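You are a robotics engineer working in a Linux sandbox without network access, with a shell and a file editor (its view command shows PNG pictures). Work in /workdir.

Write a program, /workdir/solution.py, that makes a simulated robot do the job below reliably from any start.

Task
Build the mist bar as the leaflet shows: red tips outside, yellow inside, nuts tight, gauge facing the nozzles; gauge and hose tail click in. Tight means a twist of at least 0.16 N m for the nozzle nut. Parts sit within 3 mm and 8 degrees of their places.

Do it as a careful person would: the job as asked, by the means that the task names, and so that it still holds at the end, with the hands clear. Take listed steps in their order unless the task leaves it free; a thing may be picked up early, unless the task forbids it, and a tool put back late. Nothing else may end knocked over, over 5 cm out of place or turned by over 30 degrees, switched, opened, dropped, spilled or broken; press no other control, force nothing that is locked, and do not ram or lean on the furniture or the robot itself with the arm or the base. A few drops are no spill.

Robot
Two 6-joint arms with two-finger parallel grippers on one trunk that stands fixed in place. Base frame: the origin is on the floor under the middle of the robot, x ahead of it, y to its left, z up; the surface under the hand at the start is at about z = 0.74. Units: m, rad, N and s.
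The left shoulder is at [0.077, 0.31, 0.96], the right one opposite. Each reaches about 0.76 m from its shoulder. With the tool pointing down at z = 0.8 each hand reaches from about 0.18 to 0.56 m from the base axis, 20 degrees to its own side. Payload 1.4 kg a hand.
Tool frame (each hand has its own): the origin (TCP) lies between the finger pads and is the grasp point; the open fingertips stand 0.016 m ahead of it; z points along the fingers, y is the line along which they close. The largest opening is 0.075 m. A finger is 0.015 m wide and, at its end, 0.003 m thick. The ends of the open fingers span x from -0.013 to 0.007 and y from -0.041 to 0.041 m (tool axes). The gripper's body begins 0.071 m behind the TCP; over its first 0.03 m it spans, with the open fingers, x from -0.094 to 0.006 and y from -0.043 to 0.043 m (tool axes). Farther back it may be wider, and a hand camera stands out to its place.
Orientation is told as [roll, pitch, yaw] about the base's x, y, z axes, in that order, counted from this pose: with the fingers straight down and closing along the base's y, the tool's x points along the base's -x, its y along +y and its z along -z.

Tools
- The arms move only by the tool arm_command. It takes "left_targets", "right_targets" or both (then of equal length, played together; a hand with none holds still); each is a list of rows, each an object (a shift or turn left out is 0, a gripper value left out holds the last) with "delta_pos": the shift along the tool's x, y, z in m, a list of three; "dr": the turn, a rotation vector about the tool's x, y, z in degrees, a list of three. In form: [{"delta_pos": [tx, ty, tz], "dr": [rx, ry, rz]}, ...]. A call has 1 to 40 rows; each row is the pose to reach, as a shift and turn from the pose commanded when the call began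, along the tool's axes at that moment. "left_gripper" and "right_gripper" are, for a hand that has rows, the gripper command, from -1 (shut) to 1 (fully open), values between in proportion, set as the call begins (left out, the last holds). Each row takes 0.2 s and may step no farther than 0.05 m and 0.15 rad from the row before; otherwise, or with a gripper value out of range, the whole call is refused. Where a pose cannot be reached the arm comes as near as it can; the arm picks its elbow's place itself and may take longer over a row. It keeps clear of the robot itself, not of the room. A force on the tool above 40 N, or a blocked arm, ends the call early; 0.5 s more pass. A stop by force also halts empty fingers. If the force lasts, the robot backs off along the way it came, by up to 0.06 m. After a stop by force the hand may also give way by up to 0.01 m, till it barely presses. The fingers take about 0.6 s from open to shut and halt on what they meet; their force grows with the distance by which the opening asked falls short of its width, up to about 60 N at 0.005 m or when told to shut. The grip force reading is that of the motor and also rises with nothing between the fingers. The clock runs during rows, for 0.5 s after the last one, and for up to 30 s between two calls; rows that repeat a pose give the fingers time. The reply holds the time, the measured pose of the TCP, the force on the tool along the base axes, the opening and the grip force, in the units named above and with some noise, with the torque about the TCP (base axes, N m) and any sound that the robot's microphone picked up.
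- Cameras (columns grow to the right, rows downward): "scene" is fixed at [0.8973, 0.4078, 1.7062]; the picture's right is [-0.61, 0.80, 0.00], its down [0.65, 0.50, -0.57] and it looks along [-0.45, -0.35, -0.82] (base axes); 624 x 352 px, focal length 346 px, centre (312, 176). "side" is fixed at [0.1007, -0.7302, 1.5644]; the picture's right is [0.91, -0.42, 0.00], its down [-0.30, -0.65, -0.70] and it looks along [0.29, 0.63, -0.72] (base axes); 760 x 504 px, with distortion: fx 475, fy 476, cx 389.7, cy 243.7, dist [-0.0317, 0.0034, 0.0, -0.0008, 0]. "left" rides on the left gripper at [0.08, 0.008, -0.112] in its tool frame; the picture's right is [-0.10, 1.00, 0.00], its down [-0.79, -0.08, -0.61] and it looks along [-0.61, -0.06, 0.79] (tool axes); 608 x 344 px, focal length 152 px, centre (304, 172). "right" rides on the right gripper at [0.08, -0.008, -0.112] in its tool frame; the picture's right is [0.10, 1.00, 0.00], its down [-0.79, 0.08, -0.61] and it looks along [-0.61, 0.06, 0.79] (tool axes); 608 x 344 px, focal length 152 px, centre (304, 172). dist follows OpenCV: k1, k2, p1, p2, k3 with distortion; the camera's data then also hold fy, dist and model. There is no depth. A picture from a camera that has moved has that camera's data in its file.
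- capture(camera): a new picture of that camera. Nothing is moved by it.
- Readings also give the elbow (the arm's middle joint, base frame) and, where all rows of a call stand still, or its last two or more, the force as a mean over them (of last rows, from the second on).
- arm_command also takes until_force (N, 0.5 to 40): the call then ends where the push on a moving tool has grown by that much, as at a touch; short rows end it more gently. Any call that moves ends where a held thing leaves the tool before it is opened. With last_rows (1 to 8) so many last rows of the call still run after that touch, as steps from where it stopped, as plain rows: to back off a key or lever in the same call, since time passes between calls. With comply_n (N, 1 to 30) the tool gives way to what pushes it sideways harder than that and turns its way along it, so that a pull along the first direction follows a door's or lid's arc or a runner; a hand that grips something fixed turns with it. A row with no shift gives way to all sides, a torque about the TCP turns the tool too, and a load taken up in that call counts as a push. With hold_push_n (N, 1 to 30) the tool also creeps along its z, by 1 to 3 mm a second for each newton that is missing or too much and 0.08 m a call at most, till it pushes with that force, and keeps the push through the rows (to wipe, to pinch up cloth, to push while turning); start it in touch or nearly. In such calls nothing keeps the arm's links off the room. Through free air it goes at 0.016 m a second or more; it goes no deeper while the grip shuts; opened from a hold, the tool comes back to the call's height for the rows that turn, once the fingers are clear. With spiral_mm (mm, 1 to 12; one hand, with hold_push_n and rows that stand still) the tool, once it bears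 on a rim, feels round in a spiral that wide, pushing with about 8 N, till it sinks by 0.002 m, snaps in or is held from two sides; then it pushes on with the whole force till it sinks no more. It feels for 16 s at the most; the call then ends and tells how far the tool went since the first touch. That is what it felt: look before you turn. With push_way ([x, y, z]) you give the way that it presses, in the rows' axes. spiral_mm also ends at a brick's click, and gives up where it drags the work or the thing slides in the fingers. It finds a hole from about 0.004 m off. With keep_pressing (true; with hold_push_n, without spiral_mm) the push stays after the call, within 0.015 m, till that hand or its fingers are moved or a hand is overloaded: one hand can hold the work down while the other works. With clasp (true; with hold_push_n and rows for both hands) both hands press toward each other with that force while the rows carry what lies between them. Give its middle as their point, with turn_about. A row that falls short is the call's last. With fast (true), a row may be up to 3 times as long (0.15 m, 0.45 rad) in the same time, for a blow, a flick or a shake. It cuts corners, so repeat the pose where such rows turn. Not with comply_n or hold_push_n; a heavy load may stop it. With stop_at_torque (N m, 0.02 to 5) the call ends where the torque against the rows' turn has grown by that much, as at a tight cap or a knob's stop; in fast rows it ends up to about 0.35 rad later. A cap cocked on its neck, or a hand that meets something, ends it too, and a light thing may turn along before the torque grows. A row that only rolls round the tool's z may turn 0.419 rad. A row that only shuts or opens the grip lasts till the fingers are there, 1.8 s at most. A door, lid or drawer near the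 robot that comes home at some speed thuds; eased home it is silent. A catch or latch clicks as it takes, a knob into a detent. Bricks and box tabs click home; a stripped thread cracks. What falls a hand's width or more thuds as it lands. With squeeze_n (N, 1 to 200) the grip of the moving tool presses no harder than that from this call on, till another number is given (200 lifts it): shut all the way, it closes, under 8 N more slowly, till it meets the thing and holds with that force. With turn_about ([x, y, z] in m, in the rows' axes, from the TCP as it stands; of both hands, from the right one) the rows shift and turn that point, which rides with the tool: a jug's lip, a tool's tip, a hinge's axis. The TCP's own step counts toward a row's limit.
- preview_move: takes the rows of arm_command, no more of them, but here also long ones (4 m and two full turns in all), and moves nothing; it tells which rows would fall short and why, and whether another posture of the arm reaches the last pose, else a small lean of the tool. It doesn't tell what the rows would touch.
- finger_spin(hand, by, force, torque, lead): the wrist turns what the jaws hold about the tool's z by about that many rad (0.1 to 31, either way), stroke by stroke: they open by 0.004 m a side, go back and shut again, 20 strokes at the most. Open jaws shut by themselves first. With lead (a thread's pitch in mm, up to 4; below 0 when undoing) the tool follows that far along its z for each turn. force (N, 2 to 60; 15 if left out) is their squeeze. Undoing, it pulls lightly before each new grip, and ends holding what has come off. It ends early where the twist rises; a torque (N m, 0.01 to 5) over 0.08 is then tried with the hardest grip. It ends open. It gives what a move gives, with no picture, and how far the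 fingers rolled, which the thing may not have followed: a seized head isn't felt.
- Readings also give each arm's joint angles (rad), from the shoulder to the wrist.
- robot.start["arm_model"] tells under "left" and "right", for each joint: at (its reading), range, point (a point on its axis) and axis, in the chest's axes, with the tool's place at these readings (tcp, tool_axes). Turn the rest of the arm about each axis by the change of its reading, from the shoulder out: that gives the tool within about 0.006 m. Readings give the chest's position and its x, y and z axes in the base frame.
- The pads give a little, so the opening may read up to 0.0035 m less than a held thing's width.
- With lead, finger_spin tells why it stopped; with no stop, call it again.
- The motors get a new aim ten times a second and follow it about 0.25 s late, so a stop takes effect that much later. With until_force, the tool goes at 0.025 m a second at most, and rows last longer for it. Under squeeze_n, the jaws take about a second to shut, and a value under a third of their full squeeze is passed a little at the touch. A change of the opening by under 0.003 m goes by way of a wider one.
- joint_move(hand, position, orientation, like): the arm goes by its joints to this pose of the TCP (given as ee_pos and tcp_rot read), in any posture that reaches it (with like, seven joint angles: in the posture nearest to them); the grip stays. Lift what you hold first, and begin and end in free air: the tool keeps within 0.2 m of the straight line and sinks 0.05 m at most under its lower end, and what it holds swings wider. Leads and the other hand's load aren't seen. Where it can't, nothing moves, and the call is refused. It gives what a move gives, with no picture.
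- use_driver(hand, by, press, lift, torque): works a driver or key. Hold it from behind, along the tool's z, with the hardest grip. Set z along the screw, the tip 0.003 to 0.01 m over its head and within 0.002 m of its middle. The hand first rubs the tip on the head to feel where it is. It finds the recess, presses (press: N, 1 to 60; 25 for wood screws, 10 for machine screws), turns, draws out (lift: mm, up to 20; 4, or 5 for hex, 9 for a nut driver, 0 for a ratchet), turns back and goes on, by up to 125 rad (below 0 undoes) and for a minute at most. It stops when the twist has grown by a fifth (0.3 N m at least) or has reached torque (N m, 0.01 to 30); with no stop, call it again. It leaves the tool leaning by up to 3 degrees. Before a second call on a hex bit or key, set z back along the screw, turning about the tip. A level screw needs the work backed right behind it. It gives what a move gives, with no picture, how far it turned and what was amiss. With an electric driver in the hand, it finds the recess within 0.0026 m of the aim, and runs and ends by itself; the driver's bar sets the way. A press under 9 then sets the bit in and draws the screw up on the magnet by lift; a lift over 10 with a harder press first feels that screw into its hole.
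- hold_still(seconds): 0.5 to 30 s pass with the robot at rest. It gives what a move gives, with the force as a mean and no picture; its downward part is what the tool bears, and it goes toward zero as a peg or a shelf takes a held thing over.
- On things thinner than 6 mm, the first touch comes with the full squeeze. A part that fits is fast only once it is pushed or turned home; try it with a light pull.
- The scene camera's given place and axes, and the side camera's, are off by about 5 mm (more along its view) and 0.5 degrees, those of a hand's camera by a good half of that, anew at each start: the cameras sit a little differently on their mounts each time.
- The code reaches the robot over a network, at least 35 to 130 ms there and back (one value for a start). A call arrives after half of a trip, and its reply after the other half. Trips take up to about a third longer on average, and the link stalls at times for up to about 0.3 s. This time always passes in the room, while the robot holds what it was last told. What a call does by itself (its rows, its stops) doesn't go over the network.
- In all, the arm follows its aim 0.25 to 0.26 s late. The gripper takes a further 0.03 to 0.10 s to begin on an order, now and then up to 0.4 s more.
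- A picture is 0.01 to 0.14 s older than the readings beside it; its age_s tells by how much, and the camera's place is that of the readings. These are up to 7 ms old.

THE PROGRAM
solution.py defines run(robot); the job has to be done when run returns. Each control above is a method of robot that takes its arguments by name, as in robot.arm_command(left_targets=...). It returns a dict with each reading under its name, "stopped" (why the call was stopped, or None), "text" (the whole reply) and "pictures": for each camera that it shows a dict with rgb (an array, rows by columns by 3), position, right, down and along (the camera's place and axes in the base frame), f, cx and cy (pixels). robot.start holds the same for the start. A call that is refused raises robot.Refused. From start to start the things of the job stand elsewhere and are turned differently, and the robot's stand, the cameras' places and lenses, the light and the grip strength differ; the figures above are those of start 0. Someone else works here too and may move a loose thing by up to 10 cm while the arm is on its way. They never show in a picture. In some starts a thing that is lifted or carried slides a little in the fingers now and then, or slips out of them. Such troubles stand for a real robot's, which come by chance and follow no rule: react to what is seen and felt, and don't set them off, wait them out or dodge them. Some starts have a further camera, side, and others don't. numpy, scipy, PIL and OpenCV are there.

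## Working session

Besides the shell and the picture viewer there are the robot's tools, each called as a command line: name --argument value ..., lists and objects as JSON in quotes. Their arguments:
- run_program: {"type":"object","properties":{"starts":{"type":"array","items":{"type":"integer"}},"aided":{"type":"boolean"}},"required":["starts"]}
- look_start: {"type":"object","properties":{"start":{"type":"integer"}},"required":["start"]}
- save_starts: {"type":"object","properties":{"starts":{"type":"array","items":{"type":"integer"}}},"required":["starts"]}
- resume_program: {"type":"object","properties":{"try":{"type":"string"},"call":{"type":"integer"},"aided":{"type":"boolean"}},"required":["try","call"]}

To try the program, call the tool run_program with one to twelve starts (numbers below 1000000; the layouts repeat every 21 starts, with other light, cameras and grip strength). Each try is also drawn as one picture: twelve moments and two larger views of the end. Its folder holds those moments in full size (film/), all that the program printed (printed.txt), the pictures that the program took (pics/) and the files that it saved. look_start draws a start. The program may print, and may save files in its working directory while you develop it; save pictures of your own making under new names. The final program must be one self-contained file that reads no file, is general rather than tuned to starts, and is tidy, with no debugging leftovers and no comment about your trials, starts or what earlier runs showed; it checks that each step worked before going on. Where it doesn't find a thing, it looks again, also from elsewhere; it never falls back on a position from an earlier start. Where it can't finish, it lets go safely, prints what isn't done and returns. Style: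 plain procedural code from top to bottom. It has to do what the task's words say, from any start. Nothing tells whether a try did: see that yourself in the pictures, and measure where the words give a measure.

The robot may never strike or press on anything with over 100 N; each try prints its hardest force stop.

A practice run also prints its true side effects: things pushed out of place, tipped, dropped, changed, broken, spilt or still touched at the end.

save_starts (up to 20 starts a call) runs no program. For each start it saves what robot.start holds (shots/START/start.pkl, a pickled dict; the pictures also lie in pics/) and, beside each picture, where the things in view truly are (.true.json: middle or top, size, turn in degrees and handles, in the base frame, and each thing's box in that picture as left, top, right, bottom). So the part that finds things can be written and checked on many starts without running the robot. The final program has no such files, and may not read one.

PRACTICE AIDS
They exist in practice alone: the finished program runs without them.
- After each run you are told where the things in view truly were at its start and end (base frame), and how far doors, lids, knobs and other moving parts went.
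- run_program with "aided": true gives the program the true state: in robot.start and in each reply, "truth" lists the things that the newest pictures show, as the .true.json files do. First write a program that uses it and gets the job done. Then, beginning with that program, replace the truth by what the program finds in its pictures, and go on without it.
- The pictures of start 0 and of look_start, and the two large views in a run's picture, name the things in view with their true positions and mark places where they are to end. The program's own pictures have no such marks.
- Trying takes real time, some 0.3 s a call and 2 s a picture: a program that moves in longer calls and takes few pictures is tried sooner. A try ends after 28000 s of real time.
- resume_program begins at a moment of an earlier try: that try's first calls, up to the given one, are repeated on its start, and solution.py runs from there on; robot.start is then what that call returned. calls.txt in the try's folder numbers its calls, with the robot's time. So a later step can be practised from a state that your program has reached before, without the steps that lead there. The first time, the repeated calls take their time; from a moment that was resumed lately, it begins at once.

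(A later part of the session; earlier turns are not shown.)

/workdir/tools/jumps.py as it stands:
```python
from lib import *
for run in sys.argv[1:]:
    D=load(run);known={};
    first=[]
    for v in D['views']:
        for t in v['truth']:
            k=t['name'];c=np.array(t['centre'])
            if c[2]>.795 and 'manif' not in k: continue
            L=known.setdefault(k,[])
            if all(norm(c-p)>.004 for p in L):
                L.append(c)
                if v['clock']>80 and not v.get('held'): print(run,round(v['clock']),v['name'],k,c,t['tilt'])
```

```bash
cd /workdir; cat src/g_plan.py
```

```text
# ---------------------------------------------------------------- looking closely

WATCH = ([(swing, .27, .22, .08) for swing in (.7, .25, -.25, -.75)]
         + [(swing, .45, .19, .38) for swing in (-.7, -.3, .1, .55)])


def viewpoints(w, hand, target, heights, backs):
    """Reachable tool poses that show a point clear of the fingers, and the camera's places."""
    turned, tilt, height, back, aside = (axis.ravel() for axis in np.meshgrid(
        np.arange(-1.25, 1.3, .25), np.arange(.05, 1.1, .2), heights, backs, (-.07, 0, .07)))
    heading = bearing(hand, target) + turned
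    poses = (frame(target) @ turn("z", heading) @ pinch(np.c_[-back, aside, height], 0, tilt))
    cameras = poses @ w.arm[hand].mount
    x, y, z = apply_all(inv(cameras), target[None])[:, 0].T
    good = ((leeway(w, hand, poses) > .11) & (np.abs(x) < 1.1 * z)
            & (y > -.85 * z) & (y < -.25 * z))
    return poses[good], cameras[good, :3, 3]


def look_from_best(w, hand, poses, worth, search=False):
    """Takes a picture from the worthiest of the poses that has room."""
    solids, shape = obstacles(w), hand_shape(w, hand, w.arm[hand].gap)
    for some in np.array_split(poses[np.argsort(-worth)], len(poses) // 40 + 1):
        roomy = some[clearance(some, shape, solids) > .02]
        if len(roomy):
            travel(w, hand, roomy[0])
            break
    return look(w, hand, search)


def study_manifold(w, hand, count):
    """Calibrates an arm by looking at the manifold in postures that differ widely."""
    views = []
    for _ in range(count):
        target = apply(manifold_pose(w.x), [0, 0, .05])
        poses, eyes = viewpoints(w, hand, target, (.08, .13), (0, .05, .1))
        q = joints_for(w, hand, poses) * [2, 1, 1, 1, 1, .5]
        novelty = np.min([norm(q - v.q * [2, 1, 1, 1, 1, .5]) for v in views or [w.arm[hand]]], 0)
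        views.append(look_from_best(w, hand, poses, novelty - 8 * norm(eyes - target), True))
    return views


def survey(w):
    """Looks over the whole table with all cameras and finds what is on it."""
    views = []
    for hand in HANDS:
        for swing, *posture in WATCH:
            travel(w, hand, watch_pose(hand, swing + .2 * np.sin(2 * w.surveys), *posture), .01)
            views.append(capture(w, hand))
        calibrate_fingers(w, views[-len(WATCH):])
        park(w, hand)
    views += [capture(w, camera) for camera in w.fixed]
    w.surveys += 1
    for view in views:
        calibrate(Record(x=w.x, P=w.P.copy(), fitted=w.fitted), view, True)
    for view in sorted(views, key=lambda view: -view.clarity):
        calibrate(w, view, True)
    if all(view.manifold is None for view in views):
        return
    wanted = [kind for step, (kind, _) in enumerate(STEPS) if step not in w.fitted]
    for closer in (True, False):
        for view in views:
            view.pose = camera_pose(w.x, view)
        find_furniture(w, views)
        find_parts(w, views, wanted)
        note_parts(w)  #D
        if not closer or w.calibrated and len(w.parts) == len(wanted):
            break
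        for hand in HANDS[::-1]:
            views += study_manifold(w, hand, 3 if w.calibrated else 7)
        w.calibrated = True


def dial_side(views, T):
    """Positive if the gauge at T shows its dial toward its -y, negative if toward its +y."""
    steps = np.stack(np.meshgrid(*[np.linspace(-.019, .019, 39)] * 2), -1)
    evidence = 0
    for view in views:
        eye = apply(inv(T), view.pose[:3, 3]) - [0, 0, .054]
        facing = -eye[1] / norm(eye)
        face = apply(T, steps @ [[1, 0, 0], [0, 0, 1]] + [0, -.011 * np.sign(facing), .054])
        usable = in_sight(view, face) & (norm(steps) < .017)
        if abs(facing) > .35 and usable.sum() > 500:
            light = np.log(sample(view.tones, pixels(view, apply(inv(view.pose), face)))[..., 0] + 8)
            ink = (cv2.morphologyEx(light, cv2.MORPH_BLACKHAT, np.ones((9, 9))))[usable]
            log("   dial", view.index, round(facing, 2), np.percentile(ink, [50, 90, 98]).round(3))  #D
            evidence += facing * np.clip(np.percentile(ink, 98) / .15 - 1, -1, 1)
    return evidence


def refine(w, part, views, sigma, widths):
    """Fits a part afresh near where it is believed to be; False if it is seen to be gone."""
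    for view in views:
        view.pose = camera_pose(w.x, view)
    spec, others = KINDS[part.kind], screens(w, views, mark(part), part)
    wobble = .001 if part.upright else 25 * sigma
    if part.upright:
        yaw = np.arctan2(part.T[1, 0], part.T[0, 0])
        part.T = frame(mark(part)) @ turn("z", yaw) @ up(-spec.mark)
    doubt = doubt_at(inv(part.T) @ frame(mark(part)), [sigma] * 3, wobble, wobble, 25 * sigma)
    found = fit(views, spec.body, part.T, doubt, widths, others)
    share = overlap(views[-1:], part.kind, found.T, others)
    log("   refine", part.kind, "%.2f %.2f" % (found.score, share), ((found.T - part.T)[:3, 3] * 1e3).round(1))  #D
    there = share + found.score > .5
    if there:
        part.T = found.T
    return there or hidden(w, part, views[-1].pose[:3, 3])


def hidden(w, part, eyes):
    """From which of the places something else hides a part."""
    sights = (eyes - mark(part)).reshape(-1, 3)
    return (entry(obstacles(w, part), mark(part), sights) < 1).any(0).reshape(eyes.shape[:-1])


def look_at(w, hand, part, views):
    """Adds a close view of a part, from a side that the views so far lack."""
    gauge = part.kind == "gauge"
    target = apply(part.T, [0, 0, .04]) if gauge else mark(part)
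    poses, eyes = viewpoints(w, hand, target, (.045, .07, .1), (-.02, .02, .06, .11, .16))
    reach = norm(eyes - target)
    way = (eyes - target) / reach[:, None]
    worth = -6 * np.maximum(reach, .13) + .6 * np.minimum(way[:, 2], .65) - hidden(w, part, eyes)
    worth -= .1 * norm(joints_for(w, hand, poses) - w.arm[hand].q)
    before = np.array([view.pose[:3, 3] for view in views] or [BASE[hand] + [0, 0, .2]]) - target
    worth += np.minimum(norm(way[:, None] - before / norm(before)[:, None]).min(1), .8 if views else .4)
    worth += gauge * np.minimum(np.abs(way @ part.T[:3, 1]), .65) * 2
    views.append(look_from_best(w, hand, poses, worth))
    for view in views:
        view.pose = camera_pose(w.x, view)


def inspect(w, hand, part):
    """Measures a part from close by, from two or more sides; False if it is not there."""
    views = []
    look_at(w, hand, part, views)
    while len(views) < 5:
        look_at(w, hand, part, views)
        found = locate(w, part.kind, views, mark(part), part)
        log("   locate", part.kind, "%.2f %.2f %.2f" % (found.merit, found.score, found.overlap), round(np.degrees(lean(found.T))), versus(w, found))  #D
        if found.overlap > .35:
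            part.T, part.upright, part.views = found.T, found.upright, views
            side = dial_side(views, part.T) if part.kind == "gauge" else 1
            part.T = part.T @ turn("z", np.pi * (side < 0))
            if found.merit > 1.3 - .1 * len(views) and (abs(side) > .2 or len(views) == 5):
                return True
        elif len(views) > 2:
            break
    return False


# ---------------------------------------------------------------- planning grasps

TILTS = np.radians(np.r_[-65:40:5, 40:76:2, 80:101:5])
AWKWARD = (np.maximum(TILTS - .35, 0) / .55) ** 2 + (np.minimum(TILTS - .2, 0) / .7) ** 2


def grasps(kind, slant=0):
    """Tool poses in a part's frame, by side and tilt.

    Slanted grasps hold less well, but lift the camera off the table and so reach farther.
    The gauge is instead taken at an angle to its dial, and turns as the fingers shut."""
    hold = [0, 0, KINDS[kind].hold]
    if kind == "gauge":
        return pinch(hold, np.arange(4)[:, None] * np.pi / 2 + slant, TILTS) @ up(-.013 * bool(slant))
    return (pinch(hold, np.arange(36)[:, None] * np.pi / 18, TILTS) @ up(-.0015 * bool(slant))
            @ about([.0055, 0, PINCH], turn("z", slant)))


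def width_of(kind, grasp):
    """How wide a part is between the fingers of the tool at the pose grasp in its frame."""
    return KINDS[kind].widths[-1 if abs(grasp[0, 1]) > .8 else 0]


def opening_for(kind, width, slant=0):
    return min(width + (.028 if kind == "gauge" else .016) + .007 * abs(slant), .075)


def off_surface(poses, level, gap):
    """The poses, raised as far as keeps the open fingertips above a level."""
    lowest = apply_all(poses, np.vstack([finger(side, gap)[:4] for side in (-1, 1)]))[..., 2].min(-1)
    return up(np.maximum(level + .0005 - lowest, 0)) @ poses


def level_under(w, kind, T):
    """The height of the surface under a part, corrected by where the part is seen to rest."""
    level = surface(w, apply(T, [0, 0, KINDS[kind].hold]))
    return level + np.clip(underside(kind, T) - level, -.002, .002)


def effort(w, hand, poses, gap, solids):
    """A cost for each tool pose: low with room and reach to spare, inf without."""
    q, above = joints_for(w, hand, poses), up(.035) @ poses
    slack = np.minimum(leeway(w, hand, poses), leeway(w, hand, above))
    shape, cost = hand_shape(w, hand, gap, load=False), np.full(slack.shape, np.inf)
    ok = (slack > .015) & (apply_all(poses, shape[-1:, :3])[..., 0, 2] > TABLE)
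    tips, body = shape[shape[:, 2] > -.01], shape[shape[:, 2] <= -.01]
    near = clearance(poses[ok], tips, solids)
    room = clearance(np.stack([poses[ok], above[ok]]), body, solids).min(0)
    cost[ok] = np.where((room > 0) & (near > -.003), 3 * np.exp(-near / .002) + 3 * np.exp(-room / .005)
                        + 2 * np.exp(-slack[ok] / .15) + .2 * (q[ok][:, 4:] ** 2).sum(1), np.inf)
    return cost


def efforts(w, part, T, slant=0):
    """The cost of each grasp of a part at the pose T, by hand, side and tilt."""
    widths, solids, poses = KINDS[part.kind].widths, obstacles(w, part), T @ grasps(part.kind, slant)
    cost, askew = np.full((2,) + poses.shape[:2], np.inf), poses[..., 2, 1] ** 2
    for (i, hand), (k, width) in itertools.product(enumerate(HANDS), enumerate(widths[:1 if slant else 2])):
        gap = opening_for(part.kind, width, slant)
        lifted = off_surface(poses, level_under(w, part.kind, T), gap)
        lift = (lifted - poses)[..., 2, 3]
        some = ((lift < .008) & (askew < .25 + .4 * abs(slant))
                & (np.arange(len(poses)) % len(widths) == k)[:, None])
        cost[i, some] = (400 * lift + 20 * askew)[some] + effort(w, hand, lifted[some], gap, solids)
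    return cost


def first_efforts(w, part):
    """The cost of each grasp of a part where it is, and the slant that goes with it."""
    slants, tables = np.array([0, -.2, .2, -.35, .35, -.5, .5, -.65, .65, -.8, .8, -.9, .9]), []
    for slant in slants:
        poses, cost = part.T @ grasps(part.kind, slant), efforts(w, part, part.T, slant)
        for i, hand in enumerate(HANDS):
            cost[i] += 2 * hidden(w, part, (poses @ w.arm[hand].mount)[..., :3, 3]) + .7 * (hand != w.busy)
        for trouble in troubles(w, part):
            unlike = norm(norm(poses[..., :3, :3] - trouble.T[:3, :3]))
            cost[HANDS.index(trouble.hand)] += 1.5 * np.exp(-(unlike / .5) ** 2)
        tables.append(cost + 2 * bool(slant) + 6 * abs(slant))
        if tables[0].min() < 4:
            break
    return np.min(tables, 0), slants[np.argmin(tables, 0)]


def free_spots(w, part, near=None):
    """Open places on the table or a board: handy for one arm or for both, or else near a point."""
    room, points = w.table, GRID + [0, 0, .012]
    for solid in obstacles(w, part):
        if any(np.allclose(solid.T, board.T) for board in w.boards):
            edge = (np.abs(apply(inv(solid.T), points)) - solid.half)[..., :2].max(-1)
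            room = np.minimum(room, 2 * np.abs(edge))
        else:
            low = solid.T[2, 3] < TABLE + .015 and not solid.colour
            room = np.minimum(room, distance(solid, points) * (1.6 if low else 1))
    room = np.where(room > .045, np.minimum(room, .08), -np.inf)
    left, right = (norm((GRID - BASE[hand])[..., :2]) for hand in HANDS)
    if near is not None:
        worth = room - .3 * norm(GRID - near) - 2 * np.maximum(np.minimum(left, right) - .64, 0)
        return [GRID[cell] for cell in peaks(worth, .04, -1, 6)]
    return [GRID[cell] for reach, count in ((left, 2), (right, 2), (np.maximum(left, right), 4))
            for cell in peaks(room - .3 * np.abs(reach - .4) - .03 * norm(GRID - mark(part)), .07, -1, count)]


def route(w, part, seat):
    """The first leg of the easiest way to a seat: a hand, its grasp, and a stopover if any."""
    first, slants = first_efforts(w, part)
    if not np.isfinite(first).any():
        return None
    stops, tables = [part.T, None], [first, efforts(w, part, manifold_pose(w.x) @ seat) + AWKWARD]
    gauge, yaws = part.kind == "gauge", np.arange(12) * np.pi / 6
    standing = [(yaw, 0) for yaw in (yaws if gauge else [0])]
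    toll = 7 if gauge else 4
    for ways, enough in (([], toll + 2), (standing, 2 * toll + 7),
                         ([(yaw, KINDS[part.kind].lying) for yaw in yaws], np.inf)):
        for spot, way in itertools.product(free_spots(w, part) if ways else [], ways):
            stops.append(resting(w, part.kind, spot, *way))
            tables.append(efforts(w, part, stops[-1]) + toll / 2)
        costs = np.array([t if gauge else t.min(1, keepdims=True) for t in tables])
        legs = np.array([(c + costs).min((1, 2, 3)) for c in costs])
        rest = np.where(np.arange(len(stops)) == 1, 0, np.inf)
        for _ in range(3):
            rest[2:] = (legs + rest).min(1)[2:]
        if (legs[0] + rest).min() < first.min() + enough:
            stop = np.argmin(legs[0] + rest)
            best = np.unravel_index(np.argmin(first + costs[stop]), first.shape)
            log("   route", part.kind, HANDS[best[0]], "tilt", round(np.degrees(TILTS[best[2]])), "cost %.1f %.1f" % (first[best], (legs[0] + rest).min()), "slant", slants[best], "" if stop == 1 else "VIA %s %d" % (stops[stop][:3, 3].round(3), np.degrees(lean(stops[stop]))))  #D
            return Record(hand=HANDS[best[0]], grasp=grasps(part.kind, slants[best])[best[1:]],
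                          stop=stops[stop], slant=slants[best], shaky=abs(slants[best]) > .25 and not gauge)
    return None


def in_the_way(w, part, seat):
    """A loose part that had better be moved before this one is taken to its seat, or None."""
    others = [p for p in w.parts if p is not part and len(troubles(w, p)) < 2]
    for other in others:
        if norm(mark(other) - (manifold_pose(w.x) @ seat)[:3, 3]) < .035:
            return other
    least, blocker = first_efforts(w, part)[0].min() - 3, None
    for other in others if least > 3 else []:
        if norm(mark(other) - mark(part)) < .22:
            rest = Record(**{**vars(w), "parts": [p for p in w.parts if p is not other]})
            cost = first_efforts(rest, part)[0].min()
            if cost < least:
                least, blocker = cost, other
    if blocker: log("   BLOCKER", blocker.kind, mark(blocker), least)  #D
    return blocker
```

```bash
cd /workdir; cat src/h_hand.py
```

```text
# ---------------------------------------------------------------- handling parts

SQUEEZE = 50
NOTCH = .061                                        # rad, a step of a stroke at a nut
FREE_TURN = 17                                      # rad that a nut runs freely at least
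FIRM_TWIST = .27                                    # N m, well beyond what counts as tight


def in_fingers(kind, grasp):
    """Where a part comes to sit when the fingers shut on it: centred, and square to them."""
    if kind == "gauge":
        grasp = grasp @ turn("z", np.angle(complex(*grasp[1, :2]) ** 4) / 4)
    hold, square = KINDS[kind].hold, grasp[:3, :2] @ grasp[1, :2]
    turned = Rotation.align_vectors([[0, 1, 0]], [square / norm(square)])[0].as_matrix()
    return frame(apply(grasp, [0, 0, hold]) * [1, 0, 1], turned @ grasp[:3, :3]) @ up(-hold)


def headroom(part, T, gap):
    """How far the tool must rise from the pose T for its fingertips to clear a part."""
    top = corners(placed(part.T, KINDS[part.kind].body))[:, 2].max()
    return (off_surface(T, top + .008, gap) - T)[2, 3]


def holds(w, hand):
    arm = w.arm[hand]
    return arm.part is not None and arm.gap > .003


def let_go(w, hand, opening):
    """Eases the arm, opens the fingers and draws them straight up."""
    arm = w.arm[hand]
    command(w, hand, list(np.linspace(arm.aim, arm.q, 4)[1:]))
    ease(w, hand, opening)
    arm.part = None
    rise(w, hand, .035, step=.006)


def close_on(w, hand, part, width, shaky):
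    """Shuts the fingers softly, and squeezes only if the part then sits well between them."""
    arm = w.arm[hand]
    grip(w, hand, width + .004, 4, squeeze_n=6)
    for _ in range(4):
        before = arm.gap
        if not width + .001 < grip(w, hand, 0, 4) < before - .001:
            break
    held, askew = inv(tool(w, hand)) @ part.T, shaky and arm.gap > width + .003
    log("   gap", arm.gap, w.reply[hand + "_finger_force"], (apply(inv(held), [0, 0, PINCH]) * 1e3).round(1), "ASKEW" * int(askew))  #D
    held = held if askew else in_fingers(part.kind, held)
    arm.part, part.grasp, part.taken = part, held, held
    if shaky or abs(arm.gap - width) > .004:
        return shaky and width - .002 < arm.gap < width + .01
    if width < .02 and len(troubles(w, part)) < 2:
        regard(w, hand)
        if norm(((part.grasp - held) @ up(KINDS[part.kind].hold))[:3, 3]) > .003:
            return False
    return abs(grip(w, hand, 0, 4, squeeze_n=SQUEEZE) - width) < .0025


def take(w, hand, part, plan):
    """Brings the fingers round a part by sight, and grips it; False if that fails."""
    arm, width = w.arm[hand], width_of(part.kind, plan.grasp)
    part.opening = opening_for(part.kind, width, plan.slant)
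    goal = off_surface(part.T @ plan.grasp, level_under(w, part.kind, part.T), part.opening)
    hover, nudges = headroom(part, goal, part.opening), 0
    travel(w, hand, up(hover) @ goal, part.opening)
    view = look(w, hand)
    there = refine(w, part, part.views + [view], .004, (3, 1.8, 1))
    for attempt in range(6):
        there = there and not arm.adrift and refine(w, part, [view], .001, (2.5, 1.5, .8))
        goal = off_surface(part.T @ plan.grasp, level_under(w, part.kind, part.T), part.opening)
        miss = ((goal - tool(w, hand)) @ up(PINCH))[:3, 3]
        log("   take", attempt, (miss * 1e3).round(1), versus(w, part))  #D
        if not there or norm(miss) < .001 + .0008 * nudges or attempt == 5:
            break
        if norm(miss) < .007:
            nudge(w, hand, [0, 0, PINCH], apply(goal, [0, 0, PINCH]))
            nudges += 1
        else:
            follow(w, hand, vertical(w, hand, goal, -miss[2], .001, .004), exact=True)
        view = look(w, hand)
    if there and norm(miss) < .004:
        if abs(plan.slant) > .7 and goal[2, 3] > (part.T @ plan.grasp)[2, 3]:
            rise(w, hand, -.008, step=.002)         # the lower finger is to skim the table
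        if close_on(w, hand, part, width, plan.shaky):
            return True
    arm.part = None
    grip(w, hand, part.opening)
    rise(w, hand, hover)
    return False


def regard(w, hand, search=False):
    """Takes a picture and measures in it how the held part sits in the fingers."""
    part, view = w.arm[hand].part, look(w, hand, search)
    views, T = [within(view, view.bare)], tool(w, hand)
    others = screens(w, views, apply(T, [0, 0, .03]))
    sight = inv(part.taken) @ up(PINCH) @ turn("y", -.58)
    firm, slid = (fit(views, KINDS[part.kind].body, T @ part.taken,
                      doubt_at(sight, move, .0005, move / 2, .01, swing, .01), widths, others)
                  for move, swing, widths in ((.0014, .012, (3, 1.8, 1, .7)), (.003, .15, (4, 3, 1.8, 1, .7))))
    log("   held %.2f %.2f %.2f" % (firm.score, slid.score, overlap(views, part.kind, firm.T, others)), *[(unshift(inv(T @ part.taken @ sight) @ f.T @ sight) * 1e3).round(1)[[0, 1, 2, 4]] for f in (firm, slid)], w.arm[hand].gap, "SLID" * int(slid.score > firm.score + .1), versus(w, part, firm.T))  #D
    part.grasp = inv(T) @ firm.T
    if slid.score > firm.score + .1:
        part.grasp = part.taken = inv(T) @ slid.T
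    return view


def bring(w, hand, places, height):
    """Carries the held part to a height over the handiest of the places; returns its index."""
    part = w.arm[hand].part
    poses = places @ inv(part.grasp)
    levels = np.array([surface(w, point) for point in places[:, :3, 3]])
    cost = effort(w, hand, off_surface(poses, levels, part.opening), part.opening, obstacles(w))
    cost += 20 * poses[:, 2, 1] ** 2 + 2 * (1 - places[:, 2, 2]) + norm((poses - tool(w, hand))[:, :3, 3])
    best = np.argmin(cost)
    log("   bring cost %.1f" % cost[best])  #D
    for _ in range(3 if np.isfinite(cost[best]) else 0):
        if holds(w, hand) and travel(w, hand, up(height) @ poses[best]) and holds(w, hand):
            return best
    return None


def spins(kind):
    """The turns about its own axis that make no difference to a part."""
    return turn("z", np.arange(1 if kind == "gauge" else 48) * np.pi / 24)


def set_down(w, hand, places):
    """Puts the held part down at one of the places; False if it cannot be brought there."""
    part = w.arm[hand].part
    if bring(w, hand, places, .02) is None:
        return False
    regard(w, hand)
    best, height = bring(w, hand, places, .012), .012
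    if best is None:
        return False
    part.T, part.upright = places[best], lean(places[best]) < .1
    goal = part.T @ inv(part.grasp)
    for aim in np.arange(-.003, -.014, -.002):
        moved = follow(w, hand, vertical(w, hand, goal, height, aim, .0025))
        height = (tool(w, hand) - goal)[2, 3]
        log("   lower", round(aim * 1e3, 1), round(height * 1e3, 1))  #D
        if not moved or height > aim + .003:
            break
    let_go(w, hand, part.opening)
    w.parts.append(part)
    log("   set down", versus(w, part))  #D
    return True


def put_aside(w, hand, spots=()):
    """Frees a hand: what it holds goes to an open place, standing if the grasp allows."""
    part = w.arm[hand].part
    ways = list(itertools.product(np.arange(8) * np.pi / 4, (0, KINDS[part.kind].lying)))
    for _ in range(3):
        places = [resting(w, part.kind, spot, *way) @ spins(part.kind)[::3]
                  for way in ways for spot in spots or free_spots(w, part)]
        if holds(w, hand) and places and set_down(w, hand, np.vstack(places)):
            return
        spots = ()
    log("   LOST", part.kind, w.arm[hand].gap)  #D
    let_go(w, hand, part.opening)


def push(w, hand, force):
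    """Bears straight down on the held part, so that it may slide; returns how far it sank."""
    arm, T = w.arm[hand], tool(w, hand)
    arm.load = arm.aim - arm.q
    follow(w, hand, vertical(w, hand, T, 0, -.001, .002), exact=True,
           load=pressing(hand, arm.q, arm.part.grasp[:3, 3], force))
    log("     push", force, ((tool(w, hand) - T)[:3, 3] * 1e3).round(1), w.heard)  #D
    return (T - tool(w, hand))[2, 3]


def foot_over(w, hand, seat):
    """Where the held part's foot is seen, from its seat; None if the part is gone."""
    if not holds(w, hand):
        return None
    view = regard(w, hand, True)
    manifold = manifold_pose(w.x) if view.manifold is None else view.manifold
    return (tool(w, hand) @ w.arm[hand].part.grasp - manifold @ seat)[:3, 3]


def hover(w, hand, seat, aim):
    """Brings the held part's foot, upright, to a place just over its seat; False if it cannot."""
    arm, part = w.arm[hand], w.arm[hand].part
    for _ in range(4):
        held, port = tool(w, hand) @ part.grasp, manifold_pose(w.x) @ seat
        if arm.adrift or lean(held) > .07 or norm((held - port)[:3, 3] - aim) > .01:
            rise(w, hand, .015)
            if bring(w, hand, port @ spins(part.kind), aim[2] + .004) is None:
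                return False
        foot = foot_over(w, hand, seat)
        if foot is None:
            return False
        log("   dip aim", (aim * 1e3).round(1), "foot", (foot * 1e3).round(1), seated(w, part.kind, seat))  #D
        held = tool(w, hand) @ part.grasp
        if lean(held) < .07 and norm(foot - aim) < .01:
            nudge(w, hand, part.grasp[:3, 3], held[:3, 3] + aim - foot)
            return True
    return False


def outcomes(spec, feet, aimed):
    """For places where a dip may have ended, how well each fits entering and missing the port."""
    off, depth, to_go = norm(feet[:, :2]), min(spec.rims) - feet[:, 2], feet[:, 2] - spec.rest
    on_rim, at_rest = 1 / (1 + (np.array([depth, to_go]) / .0006) ** 4)
    fits, sunk = 1 / (1 + (off / spec.play) ** 6), ramp(depth, .0025, .004) * (to_go > -.002)
    stopped = on_rim + .05 * (depth < 0) + .1 * (off > .008) + 1e-4
    return np.array([(fits + .2 * (off < .007)) * (at_rest + .3 * sunk),
                     (1 - .7 * np.maximum(fits, aimed)) * stopped])


def feel_in(w, hand, seat):
    """Dips the held part at its port till it enters; False if it does not.

    One camera leaves the part's place uncertain, most of all along the line of sight.  A
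    cloud of possible errors is weighed by how deep each dip went, and tells where to dip next."""
    arm, part, random = w.arm[hand], w.arm[hand].part, np.random.default_rng(0)
    spec, top = KINDS[part.kind], max(KINDS[part.kind].rims) + .003
    regard(w, hand)
    if bring(w, hand, manifold_pose(w.x) @ seat @ spins(part.kind), top + .006) is None:
        return False
    sight = tool(w, hand)[:3, :3] @ (part.grasp - arm.mount)[:3, 3]
    depth = np.hypot(.0011, 1.2 * norm((part.grasp - part.taken)[:3, 3]))
    errors = random.standard_t(4, (1000, 5)) @ np.vstack(
        [depth * sight / norm(sight), .0008 * sight / norm(sight) * [1, 1, 0], .0004 * np.eye(3)])
    close = np.exp(-(norm(errors[:, None, :2] - errors[:, :2]) / spec.play) ** 2)
    weights = missed = np.ones(len(errors))
    for _ in range(12):
        likeliest = np.argmax(close @ missed)
        if not hover(w, hand, seat, np.r_[-errors[likeliest, :2], top]):
            break
        slope = tool(w, hand)[2, :3] @ jacobian(hand, arm.q)[:3, 1]
        inch(w, hand, -.006 / slope * np.eye(6)[1])
        if len(spec.rims) > 1:
            follow(w, hand, vertical(w, hand, tool(w, hand), 0, -np.ptp(spec.rims), .002))
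        for force in (2, 3.5):
            push(w, hand, force)
        foot = foot_over(w, hand, seat)
        if foot is None:
            break
        entered, missed = weights * outcomes(spec, foot + errors, close[likeliest])
        weights = entered + missed
        log("       foot", _, (foot * 1e3).round(1), "in %.2f" % (entered.sum() / weights.sum()), seated(w, part.kind, seat))  #D
        if entered.sum() > .85 * weights.sum():
            return True
        rise(w, hand, max(top + .001 - foot[2], .003), step=.003)
    rise(w, hand, .03)
    return False


def press_home(w, hand):
    """Pushes the held part down, harder and harder, until it clicks."""
    force = 3
    for _ in range(20):
        if "snap" in w.heard or force > 20 or w.arm[hand].adrift:
            break
        if push(w, hand, force) < .001:
            force += 3
    return "snap" in w.heard


def seen_seated(w, hand, kind, seat):
    """Views from two sides or more that show a part at its seat; none if it is not there."""
    part, views = Record(kind=kind), [look(w, hand, True)]
    for _ in range(3):
        part.T = manifold_pose(w.x) @ seat
        look_at(w, hand, part, views)
        port = manifold_pose(w.x) @ seat
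        for view in views:
            if view.manifold is not None:
                view.pose = manifold_pose(w.x) @ view.on_manifold
        others = screens(w, views, mark(part))
        found = fit(views, KINDS[kind].body, port, spread(.002, .002, .003, .08, .08, .1), (3, 1.8, .8), others)
        off, share = unshift(inv(port) @ found.T), overlap(views, kind, found.T, others)
        log("   seated? %.2f %.2f" % (found.score, share), (off * 1e3).round(1), seated(w, kind, seat))  #D
        if (share + found.score > .75 and norm(off[:2]) < .0025 and abs(off[2]) < .002
                and norm(off[3:]) < .13):
            return views
    return []


def widest_stroke(w, seat):
    """The hand and the tool poses for the longest clockwise stroke at a nut."""
    point, best = apply(manifold_pose(w.x) @ seat, [0, 0, .016]), (-np.inf, None, None)
    solids = [s for s in obstacles(w) if norm((s.T[:3, 3] - point)[:2]) > .002]
    for hand, tilt in itertools.product(HANDS, np.radians(np.arange(10, 71, 5))):
        poses = pinch(point, bearing(hand, point) - NOTCH * np.arange(-20, 21), tilt) @ up(.004)
        good = effort(w, hand, poses, opening_for("nut", .028), solids) < 3.2
        for usable, group in itertools.groupby(range(len(poses)), good.__getitem__):
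            arc = poses[list(group)]
            worth = len(arc) / 2 - 7 * abs(tilt - .35) - norm(point - BASE[hand]) + (hand == w.busy)
            if usable and len(arc) > 4 and worth > best[0]:
                best = worth, hand, arc
    if best[1]: log("   stroke", best[1], len(best[2]), round(180 - np.degrees(lean(best[2][0]))))  #D
    return best[1:]


def stroke(w, hand, path, twists):
    """Grips a nut and turns it along a path, warily near its end; True once it is tight.

    twists gathers the torque readings; their median is the joints' own friction."""
    arm, strain, rest = w.arm[hand], np.zeros(1), path[1:]
    ease(w, hand, 0, squeeze_n=.8 * SQUEEZE)
    while rest and abs(arm.gap - .028) < .002 and not arm.adrift:
        count = 1 if strain[-1] > .1 else max(3, int((FREE_TURN - w.turned) / NOTCH))
        before, rows, rest = tool(w, hand), rest[:count], rest[count:]
        follow(w, hand, rows[::-2][::-1])
        w.turned -= unshift(tool(w, hand) @ inv(before))[5]
        twists.append(w.reply[hand + "_torque"][2])
        strain = np.array(twists[-6:]) - np.median(twists + [.07] * 8)
        log("     twist", len(rest), twists[-1], arm.gap, w.reply[hand + "_ft_force"], w.heard)  #D
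        if (strain[-1] > FIRM_TWIST or (strain > .17).sum() == 6) and not arm.adrift:
            return True
    return False


def tighten(w, seat):
    """Screws a nut down stroke by stroke, until it is home and has taken a firm twist."""
    twists, wide = [], opening_for("nut", .028)
    for _ in range(10):
        (hand, arc), planned = widest_stroke(w, seat), manifold_pose(w.x)
        if hand is None:
            break
        travel(w, hand, up(.035) @ arc[0], wide)
        if look(w, hand, True).manifold is None or np.abs(manifold_pose(w.x) - planned).max() > .02:
            study_manifold(w, hand, 1)
            continue
        arc = manifold_pose(w.x) @ inv(planned) @ arc
        approach = vertical(w, hand, arc[0], .035, .003, .006)
        for _ in range(4):
            path = within_limits(w, hand, up(.003 - min(w.turned, 19) * .00024) @ arc)
            follow(w, hand, approach + path[:1], exact=True)
            tight = stroke(w, hand, path, twists)
            log("   turned", round(np.degrees(w.turned)), tight)  #D
            if tight or w.arm[hand].adrift or abs(w.arm[hand].gap - .028) > .002:
                break
            ease(w, hand, wide)
            approach = path[:0:-2]
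        let_go(w, hand, wide)
        if tight and seen_seated(w, hand, "nut", seat):
            return True
    return False
```

```bash
cd /workdir; cat src/y_run.py src/z_debug.py tools/build.py tools/g dev/m_far.py
```

```text
# ---------------------------------------------------------------- the job

def begin(robot):
    """The program's picture of the world, before it has looked round."""
    w = Record(robot=robot, x=np.zeros(51), furniture=[], parts=[], troubles=[], fitted={},
               busy=None, heard="", turned=None, surveys=0, in_vain=0, calibrated=False,
               P=spread(ARM_DOUBT, ARM_DOUBT, CAMERA_DOUBT, CAMERA_DOUBT, PLACE_DOUBT),
               fixed=[c for c in ("scene", "side") if c in robot.start["pictures"]],
               arm={hand: Record(trail=np.array([-FRICTION, FRICTION + PLAY]), q=0, load=0,
                                 part=None, adrift=True) for hand in HANDS})
    w.x[SLOT["manifold"]] = -5                      # out of the way until it has been seen
    read(w, robot.start)
    for hand, arm in w.arm.items():
        arm.aim = arm.q
        arm.mount = inv(arm.told) @ develop(hand, robot.start["pictures"][hand]).told
    return w


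def candidates(w, step):
    """The loose parts that may go to a step's seat; left parts are best for left seats."""
    kind = STEPS[step][0]
    seats = sorted((s for s in range(len(STEPS)) if STEPS[s][0] == kind and s not in w.fitted),
                   key=lambda s: (manifold_pose(w.x) @ STEPS[s][1])[1, 3])
    parts = sorted((p for p in w.parts if p.kind == kind), key=lambda p: mark(p)[1])
    port = (manifold_pose(w.x) @ STEPS[step][1])[:2, 3]
    costs = [abs(i - seats.index(step)) + .6 * len(troubles(w, p))
             - 3.5 * (norm(mark(p)[:2] - port) < .03) for i, p in enumerate(parts)]
    return [parts[i] for i in np.argsort(costs)]


def pick_up(w, part, seat):
    """Inspects a part, plans its way to a seat and lifts it; returns the plan, or None."""
    seen_by, there = [], True
    while there:
        plan = route(w, part, seat)
        hand = plan.hand if plan else min(HANDS, key=lambda h: norm(mark(part) - BASE[h]))
        if seen_by[-1:] == [hand] or len(seen_by) > 2:
            break
        seen_by.append(hand)
        there = inspect(w, hand, part)
    if not (there and plan and take(w, hand, part, plan)):
        log("   NOT TAKEN" if there else "   GONE", part.kind, mark(part), plan is None)  #D
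        w.troubles.append(Record(kind=part.kind, place=mark(part), hand=hand,
                                 T=part.T @ plan.grasp if there and plan else part.T))
        if not there or len(troubles(w, part)) % 3 == 0:
            survey(w)
        return None
    w.parts = [p for p in w.parts if p is not part]
    rise(w, hand, .025, step=.007)
    if plan.shaky:
        put_aside(w, hand, free_spots(w, part, mark(part)))
        return None
    return plan


def tip_is_missing(w, step, views):
    """Whether the views show no tip in a nut; if so, the tip's step is to be done again."""
    for earlier, (kind, seat) in list(w.fitted.items()):
        if "tip" in kind and seat[0, 3] == STEPS[step][1][0, 3]:
            top = placed(manifold_pose(w.x) @ seat, [rod(5, 13, 18, KINDS[kind].colour)])
            shown = np.concatenate([true_colours(view, top) for view in views])
            if len(shown) and shown.mean() < .15:
                log("   TIP MISSING", shown.mean())  #D
                del w.fitted[earlier]
                return True
    return False


def insert(w, step):
    """Makes one try at putting a step's part into its port, or brings it a leg nearer."""
    (kind, seat), parts = STEPS[step], candidates(w, step)
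    if not parts:
        survey(w)
        w.in_vain += not candidates(w, step)
        return False
    part = parts[0]
    blocker = in_the_way(w, part, seat)
    if blocker:
        plan = pick_up(w, blocker, dict(STEPS)[blocker.kind])
        if plan:
            put_aside(w, plan.hand, [s for s in free_spots(w, blocker) if norm(s - mark(part)) > .23])
        return False
    plan = pick_up(w, part, seat)
    if plan is None:
        return False
    hand, w.heard = plan.hand, ""
    if plan.stop is not None and set_down(w, hand, plan.stop @ spins(kind)):
        return False
    entered = holds(w, hand) and feel_in(w, hand, seat)
    if holds(w, hand) and not entered:
        put_aside(w, hand)
        return False
    clicked = entered and kind in ("hose tail", "gauge") and press_home(w, hand)
    let_go(w, hand, part.opening)
    views = seen_seated(w, hand, kind, seat @ up(KINDS[kind].rest))
    if clicked or views and not (kind == "nut" and tip_is_missing(w, step, views)):
        return True
    log("   NOT SEATED")  #D
    part.T, part.upright = manifold_pose(w.x) @ seat @ up(min(KINDS[kind].rims)), False
    if entered and inspect(w, hand, part):
        w.parts.append(part)
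    else:
        survey(w)
    return False


def work_on(w, step):
    """Makes one try at a step of the leaflet, and notes it as fitted once that is checked."""
    kind, seat = STEPS[step]
    log("STEP", step, kind, "call", DBG.n); checkpoint(w)  #D
    if w.turned is None and insert(w, step):
        w.turned = 0
    if w.turned is not None and (kind != "nut" or tighten(w, seat)):
        w.fitted[step], w.turned = (kind, seat), None


def run(robot):
    robot = Spy(robot)  #D
    w, tries = begin(robot), [0] * len(STEPS)
    restore(w)  #D
    for hand in HANDS:
        park(w, hand)
    while left := [step for step in range(len(STEPS)) if step not in w.fitted]:
        if tries[left[0]] == 14 or w.in_vain == 3:
            print("Not done:", ", ".join(STEPS[step][0] for step in left))
            break
        tries[left[0]] += 1
        work_on(w, left[0])
    for hand in HANDS:
        park(w, hand)


# ======================================================== debugging only
import pickle, time, traceback, sys, os, resource
np.set_printoptions(precision=4, suppress=True, linewidth=200)
DBG = Record(views=[], calls=[], follows=[], truth=[], clock=0., t0=time.time(), out=None, quiet=False, verbose=False, name='', tl=[], n=0, points={}, cap=2900, begun=0, progress=0, step=-1)
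TRUE_NAMES = {'nozzle strainer': 'strainer', 'red spray tip': 'red tip', 'yellow spray tip': 'yellow tip', 'nozzle nut': 'nut', 'hose tail': 'hose tail', 'pressure gauge': 'gauge'}
HALF = {'strainer': .0155, 'red tip': .009, 'yellow tip': .009, 'nut': .011, 'hose tail': .028, 'gauge': .0395}

def log(*a):
    if DBG.quiet: return
    print('%4.0f' % DBG.clock, *a, file=DBG.out or sys.stdout, flush=True)

class Spy:
    def __init__(s, robot):
        s.robot = robot; s.start = robot.start; s.Refused = robot.Refused
        if s.start.get('clock', 1) > 0:
            s.start = dict(robot.hold_still(seconds=.5)); s.start['pictures'] = {h: robot.capture(camera=h)['pictures'][h] for h in HANDS}
        DBG.truth = robot.start.get('truth') or []; DBG.out = open('out.txt', 'w'); DBG.t0 = time.time(); DBG.begun = DBG.progress = robot.start.get('clock', 0)
    def __getattr__(s, name):
        def call(**k):
            DBG.n += 1
            if DBG.clock - DBG.begun > DBG.cap or DBG.clock - DBG.progress > 600: raise TimeoutError
            r = getattr(s.robot, name)(**k)
            DBG.truth = r.get('truth') or DBG.truth; DBG.clock = r.get('clock', DBG.clock)
            return r
        return call

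def note_call(w, hand, options):
    r = w.reply
    ex = {k: v for k, v in r.items() if not k.startswith(('left_', 'right_', 'chest', 'text', 'truth', 'pictures', 'clock', 'stop')) and 'allow a turn' not in k}
    if ex or r['stopped']: log('   !', hand, r['stopped'], ex, r[hand + '_ft_force'])
    DBG.calls.append(dict(hand=hand, aim=w.arm[hand].aim, q=w.arm[hand].q, clock=r['clock'], F=r[hand + '_ft_force'], M=r[hand + '_torque'], gap=w.arm[hand].gap))

def note_follow(w, hand, path, lead, way, learn):
    DBG.follows.append(dict(hand=hand, path=np.array(path), lead=lead, way=way, learn=learn, q=w.arm[hand].q, clock=DBG.clock))

def note_view(w, view):
    view.index = len(DBG.views)
    d = {k: v for k, v in vars(view).items() if k not in ('rgb', 'tones', 'maps', 'free', 'bare')}
    os.makedirs('views', exist_ok=True); cv2.imwrite('views/%d.png' % view.index, view.rgb); del view.rgb
    d.update(file=os.path.abspath('views/%d.png' % view.index), free=np.packbits(view.free > .5), bare=np.packbits(view.bare > .5), truth=DBG.truth, clock=DBG.clock, x=w.x.copy(), P=w.P.astype(np.float32), name=sys._getframe(3).f_code.co_name if sys._getframe(2).f_code.co_name == 'look' else 'survey', fitted=dict(w.fitted), parts=[(p.kind, p.T) for p in w.parts], furniture=w.furniture)
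    if view.camera in HANDS:
        a = w.arm[view.camera]; d.update(aim=a.aim, gap=a.gap, held=(a.part.kind, a.part.grasp) if a.part else None)
    DBG.views.append(d)

def checkpoint(w):
    if len(w.fitted) > DBG.step: DBG.step, DBG.progress = len(w.fitted), max(DBG.clock, DBG.begun)
    d = {k: v for k, v in vars(w).items() if k not in ('robot', 'reply')}
    d['parts'] = [Record(**{k: v for k, v in vars(p).items() if k != 'views'}) for p in w.parts]
    DBG.points[DBG.n] = pickle.dumps(d)

def restore(w):
    import os
    if w.robot.start.get('clock', 1) > 0:
        run, n = open('/workdir/dev/resume.txt').read().split()
        vars(w).update(pickle.loads(pickle.load(open('/workdir/runs/%s/dbg.pkl' % run, 'rb'))['points'][int(n)]))
        for arm in w.arm.values(): arm.adrift = True
    DBG.w = w

def dump():
    pickle.dump(dict(views=DBG.views, calls=DBG.calls, follows=DBG.follows, points=DBG.points), open('dbg.pkl', 'wb'))
    print('sim %.0f s, real %.0f s, cpu %.0f s, %d views, %d MB' % (DBG.clock, time.time() - DBG.t0, time.process_time(), len(DBG.views), resource.getrusage(0).ru_maxrss / 1024))

def true_near(w, kind, point):
    m = [t for t in DBG.truth if 'manif' in t['name']]
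    if m: DBG.man = m[0]
    m = getattr(DBG, 'man', None)
    T = [t for t in DBG.truth if TRUE_NAMES.get(t['name']) == kind]
    if not m or not T: return None
    off = np.r_[w.x[48:50] - m['centre'][:2], 0]
    t = min(T, key=lambda t: norm(t['centre'] + off - point))
    return dict(t, c=t['centre'] + off, rel=apply(inv(manifold_pose(w.x)), t['centre'] + off), m=m)

def versus(w, part, T=None):
    c = apply(part.T if T is None else T, [0, 0, HALF[part.kind]]); t = true_near(w, part.kind, c)
    return 'err %s tilt %s yaw %s' % (((c - t['c']) * 1e3).round(1), t['tilt'], t['yaw']) if t else ''

def seated(w, kind, seat):
    c = apply(seat, [0, 0, HALF[kind]]); t = true_near(w, kind, apply(manifold_pose(w.x), c))
    return 'TRUE %s tilt %s yaw %s man %s %s' % (((t['rel'] - c) * 1e3).round(1), t['tilt'], t['yaw'], t['m']['centre'][:2], t['m']['yaw']) if t else ''

def note_parts(w):
    log('parts', len(w.parts), ' '.join('%s%.1f@%.3f,%.3f/%d' % (p.kind[0], p.merit, *mark(p)[:2], np.degrees(lean(p.T))) for p in w.parts))

def run(robot, job=run):
    try: job(robot)
    except TimeoutError: print('TIMEOUT')
    except Exception: traceback.print_exc(file=sys.stdout)
    print('fitted', len(DBG.w.fitted)); dump()
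import glob,sys,re
def source(debug=True):
    s=''.join(open(f).read() for f in sorted(glob.glob('/workdir/src/[a-y]_*.py')))
    if not debug: s=''.join(l for l in s.splitlines(True) if not l.rstrip().endswith('#D'))
    return s.rstrip()+'\n'
if __name__=='__main__':
    mode=sys.argv[1] if len(sys.argv)>1 else 'lib'
    dbg=open('/workdir/src/z_debug.py').read()
    open('/workdir/dev/S.py','w').write(source()+dbg)
    if mode=='final': open('/workdir/solution.py','w').write(source(False))
    elif mode!='lib': open('/workdir/solution.py','w').write(source()+dbg+(open(mode).read() if mode!='debug' else ''))
#!/bin/bash
# g RUN t0 t1 pattern
awk -v a=$2 -v b=$3 '$1>=a && $1<=b' /workdir/runs/$1/out.txt | grep -E "${4:-.}" | grep -v -E "${5:- cal }" | sed 's/  */ /g; s/\[ /[/g; s/ \]/]/g; s/ man \[.*//' | cut -c1-${W:-150}

def job(robot):
    robot = Spy(robot); w = begin(robot); restore(w); DBG.cap = 900
    for hand in HANDS: park(w, hand)
    survey(w); checkpoint(w); log('STEP call', DBG.n)
    reach = lambda p: min(norm((mark(p) - BASE[h])[:2]) for h in HANDS)
    for _ in range(12):
        far = sorted([p for p in w.parts if reach(p) > .69 and len(troubles(w, p)) < 3], key=reach)
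        if not far: break
        DBG.progress = DBG.clock
        part = far[0]; seat = dict(STEPS)[part.kind]; log('STEP', part.kind, reach(part), 'call', DBG.n); checkpoint(w)
        blocker = in_the_way(w, part, seat)
        plan = pick_up(w, blocker or part, dict(STEPS)[(blocker or part).kind])
        if plan: put_aside(w, plan.hand, [s for s in free_spots(w, blocker or part) if norm(s - mark(part)) > .23])
run.__defaults__ = (job,)
```

```bash
cd /workdir; python tools/build.py debug; tail -3 solution.py; df -h /workdir | tail -1; du -sh runs; free -m; ls runs | tail -12
```

```text
    except TimeoutError: print('TIMEOUT')
    except Exception: traceback.print_exc(file=sys.stdout)
    print('fitted', len(DBG.w.fitted)); dump()
/dev/vda        252G  6.9G   75G   9% /
4.2G	runs
               total        used        free      shared  buff/cache   available
Mem:            3984         375        3135          13         712        3608
Swap:              0           0           0
021_start41
021_start62
021_start8
021_start83
022_start29
023_start104
023_start16
023_start20
023_start29
023_start41
023_start62
023_start83
```

```bash
cd /workdir; tools/g 023_start29 0 1000 "STEP|route|gap|NOT|GONE|LOST|BLOCK|TIGHT|!|set down" | head -60; python tools/jumps.py 023_start29 | head -20
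```

```text
 184 STEP call 69
 184 STEP yellow tip 0.7020814798206998 call 69
 184 route yellow tip left tilt 54 cost 3.6 4.8 slant 0.0 
 222 route yellow tip left tilt 56 cost 2.9 4.2 slant 0.0 
 239 NOT TAKEN yellow tip [0.7448 0.1273 0.7591] False
 239 STEP strainer 0.7036559716879391 call 87
 239 route strainer left tilt 58 cost 0.5 2.2 slant 0.0 
 246 route strainer left tilt 58 cost 0.5 2.1 slant 0.0 
 261 gap 0.0163 5.7 [0. -0.4 27.2] 
 280 set down err [-2.7 3. 0.5] tilt 0 yaw -12.0
 280 STEP yellow tip 0.7062467970193047 call 111
 280 route yellow tip left tilt 56 cost 3.9 5.3 slant 0.0 
 290 route yellow tip left tilt 56 cost 4.3 5.7 slant 0.0 
 302 gap 0.0109 19.8 [1.7 -0.6 19.] 
 320 set down err [-2.7 3. 0.] tilt 0 yaw 174.0
 320 STEP strainer 0.7408779395769776 call 133
 320 route strainer left tilt 66 cost 14.8 17.1 slant 0.65 
 332 route strainer left tilt 66 cost 14.7 17.0 slant 0.65 
 353 gap 0.0181 7.6 [0.3 -4.3 28.8] 
 368 set down err [1.3 -5. 7.5] tilt 83 yaw -42.0
 368 STEP gauge 0.7412526675406218 call 161
 368 route gauge left tilt 68 cost 5.9 9.5 slant 0.5 
 375 route gauge left tilt 68 cost 7.0 10.5 slant 0.65 
 390 gap 0.0 38.9 [10.2 7.7 61.] 
 393 NOT TAKEN gauge [0.7967 0.1729 0.7694] False
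 393 STEP gauge 0.7476268722866668 call 176
 393 route gauge left tilt 70 cost 7.9 11.8 slant 0.5 
 403 NOT TAKEN gauge [0.8789 0.1764 0.7523] True
 403 STEP gauge 0.8281709685935275 call 182
 409 NOT TAKEN gauge [0.8773 0.177 0.7521] True
 409 STEP gauge 0.8264860376206797 call 186
 415 NOT TAKEN gauge [0.8766 0.1763 0.7527] True
 479 STEP red tip 0.7122243443647398 call 226
 479 route red tip left tilt 56 cost 10.4 11.8 slant -0.35 
 518 route red tip left tilt 56 cost 8.3 9.7 slant -0.35 
 550 gap 0.0108 23.0 [-0.5 2.1 18.8] 
 565 set down err [0.5 -0.8 0.] tilt 0 yaw 93.0
023_start29 286 look_from_best nozzle strainer [ 0.28  -0.041  0.763] 0
023_start29 329 look_from_best yellow spray tip [ 0.292 -0.117  0.757] 0
023_start29 329 look_from_best nozzle strainer [ 0.616 -0.078  0.748] 83
023_start29 372 look_from_best nozzle strainer [0.676 0.311 0.756] 83
023_start29 397 look_from_best pressure gauge [0.879 0.163 0.751] 90
```

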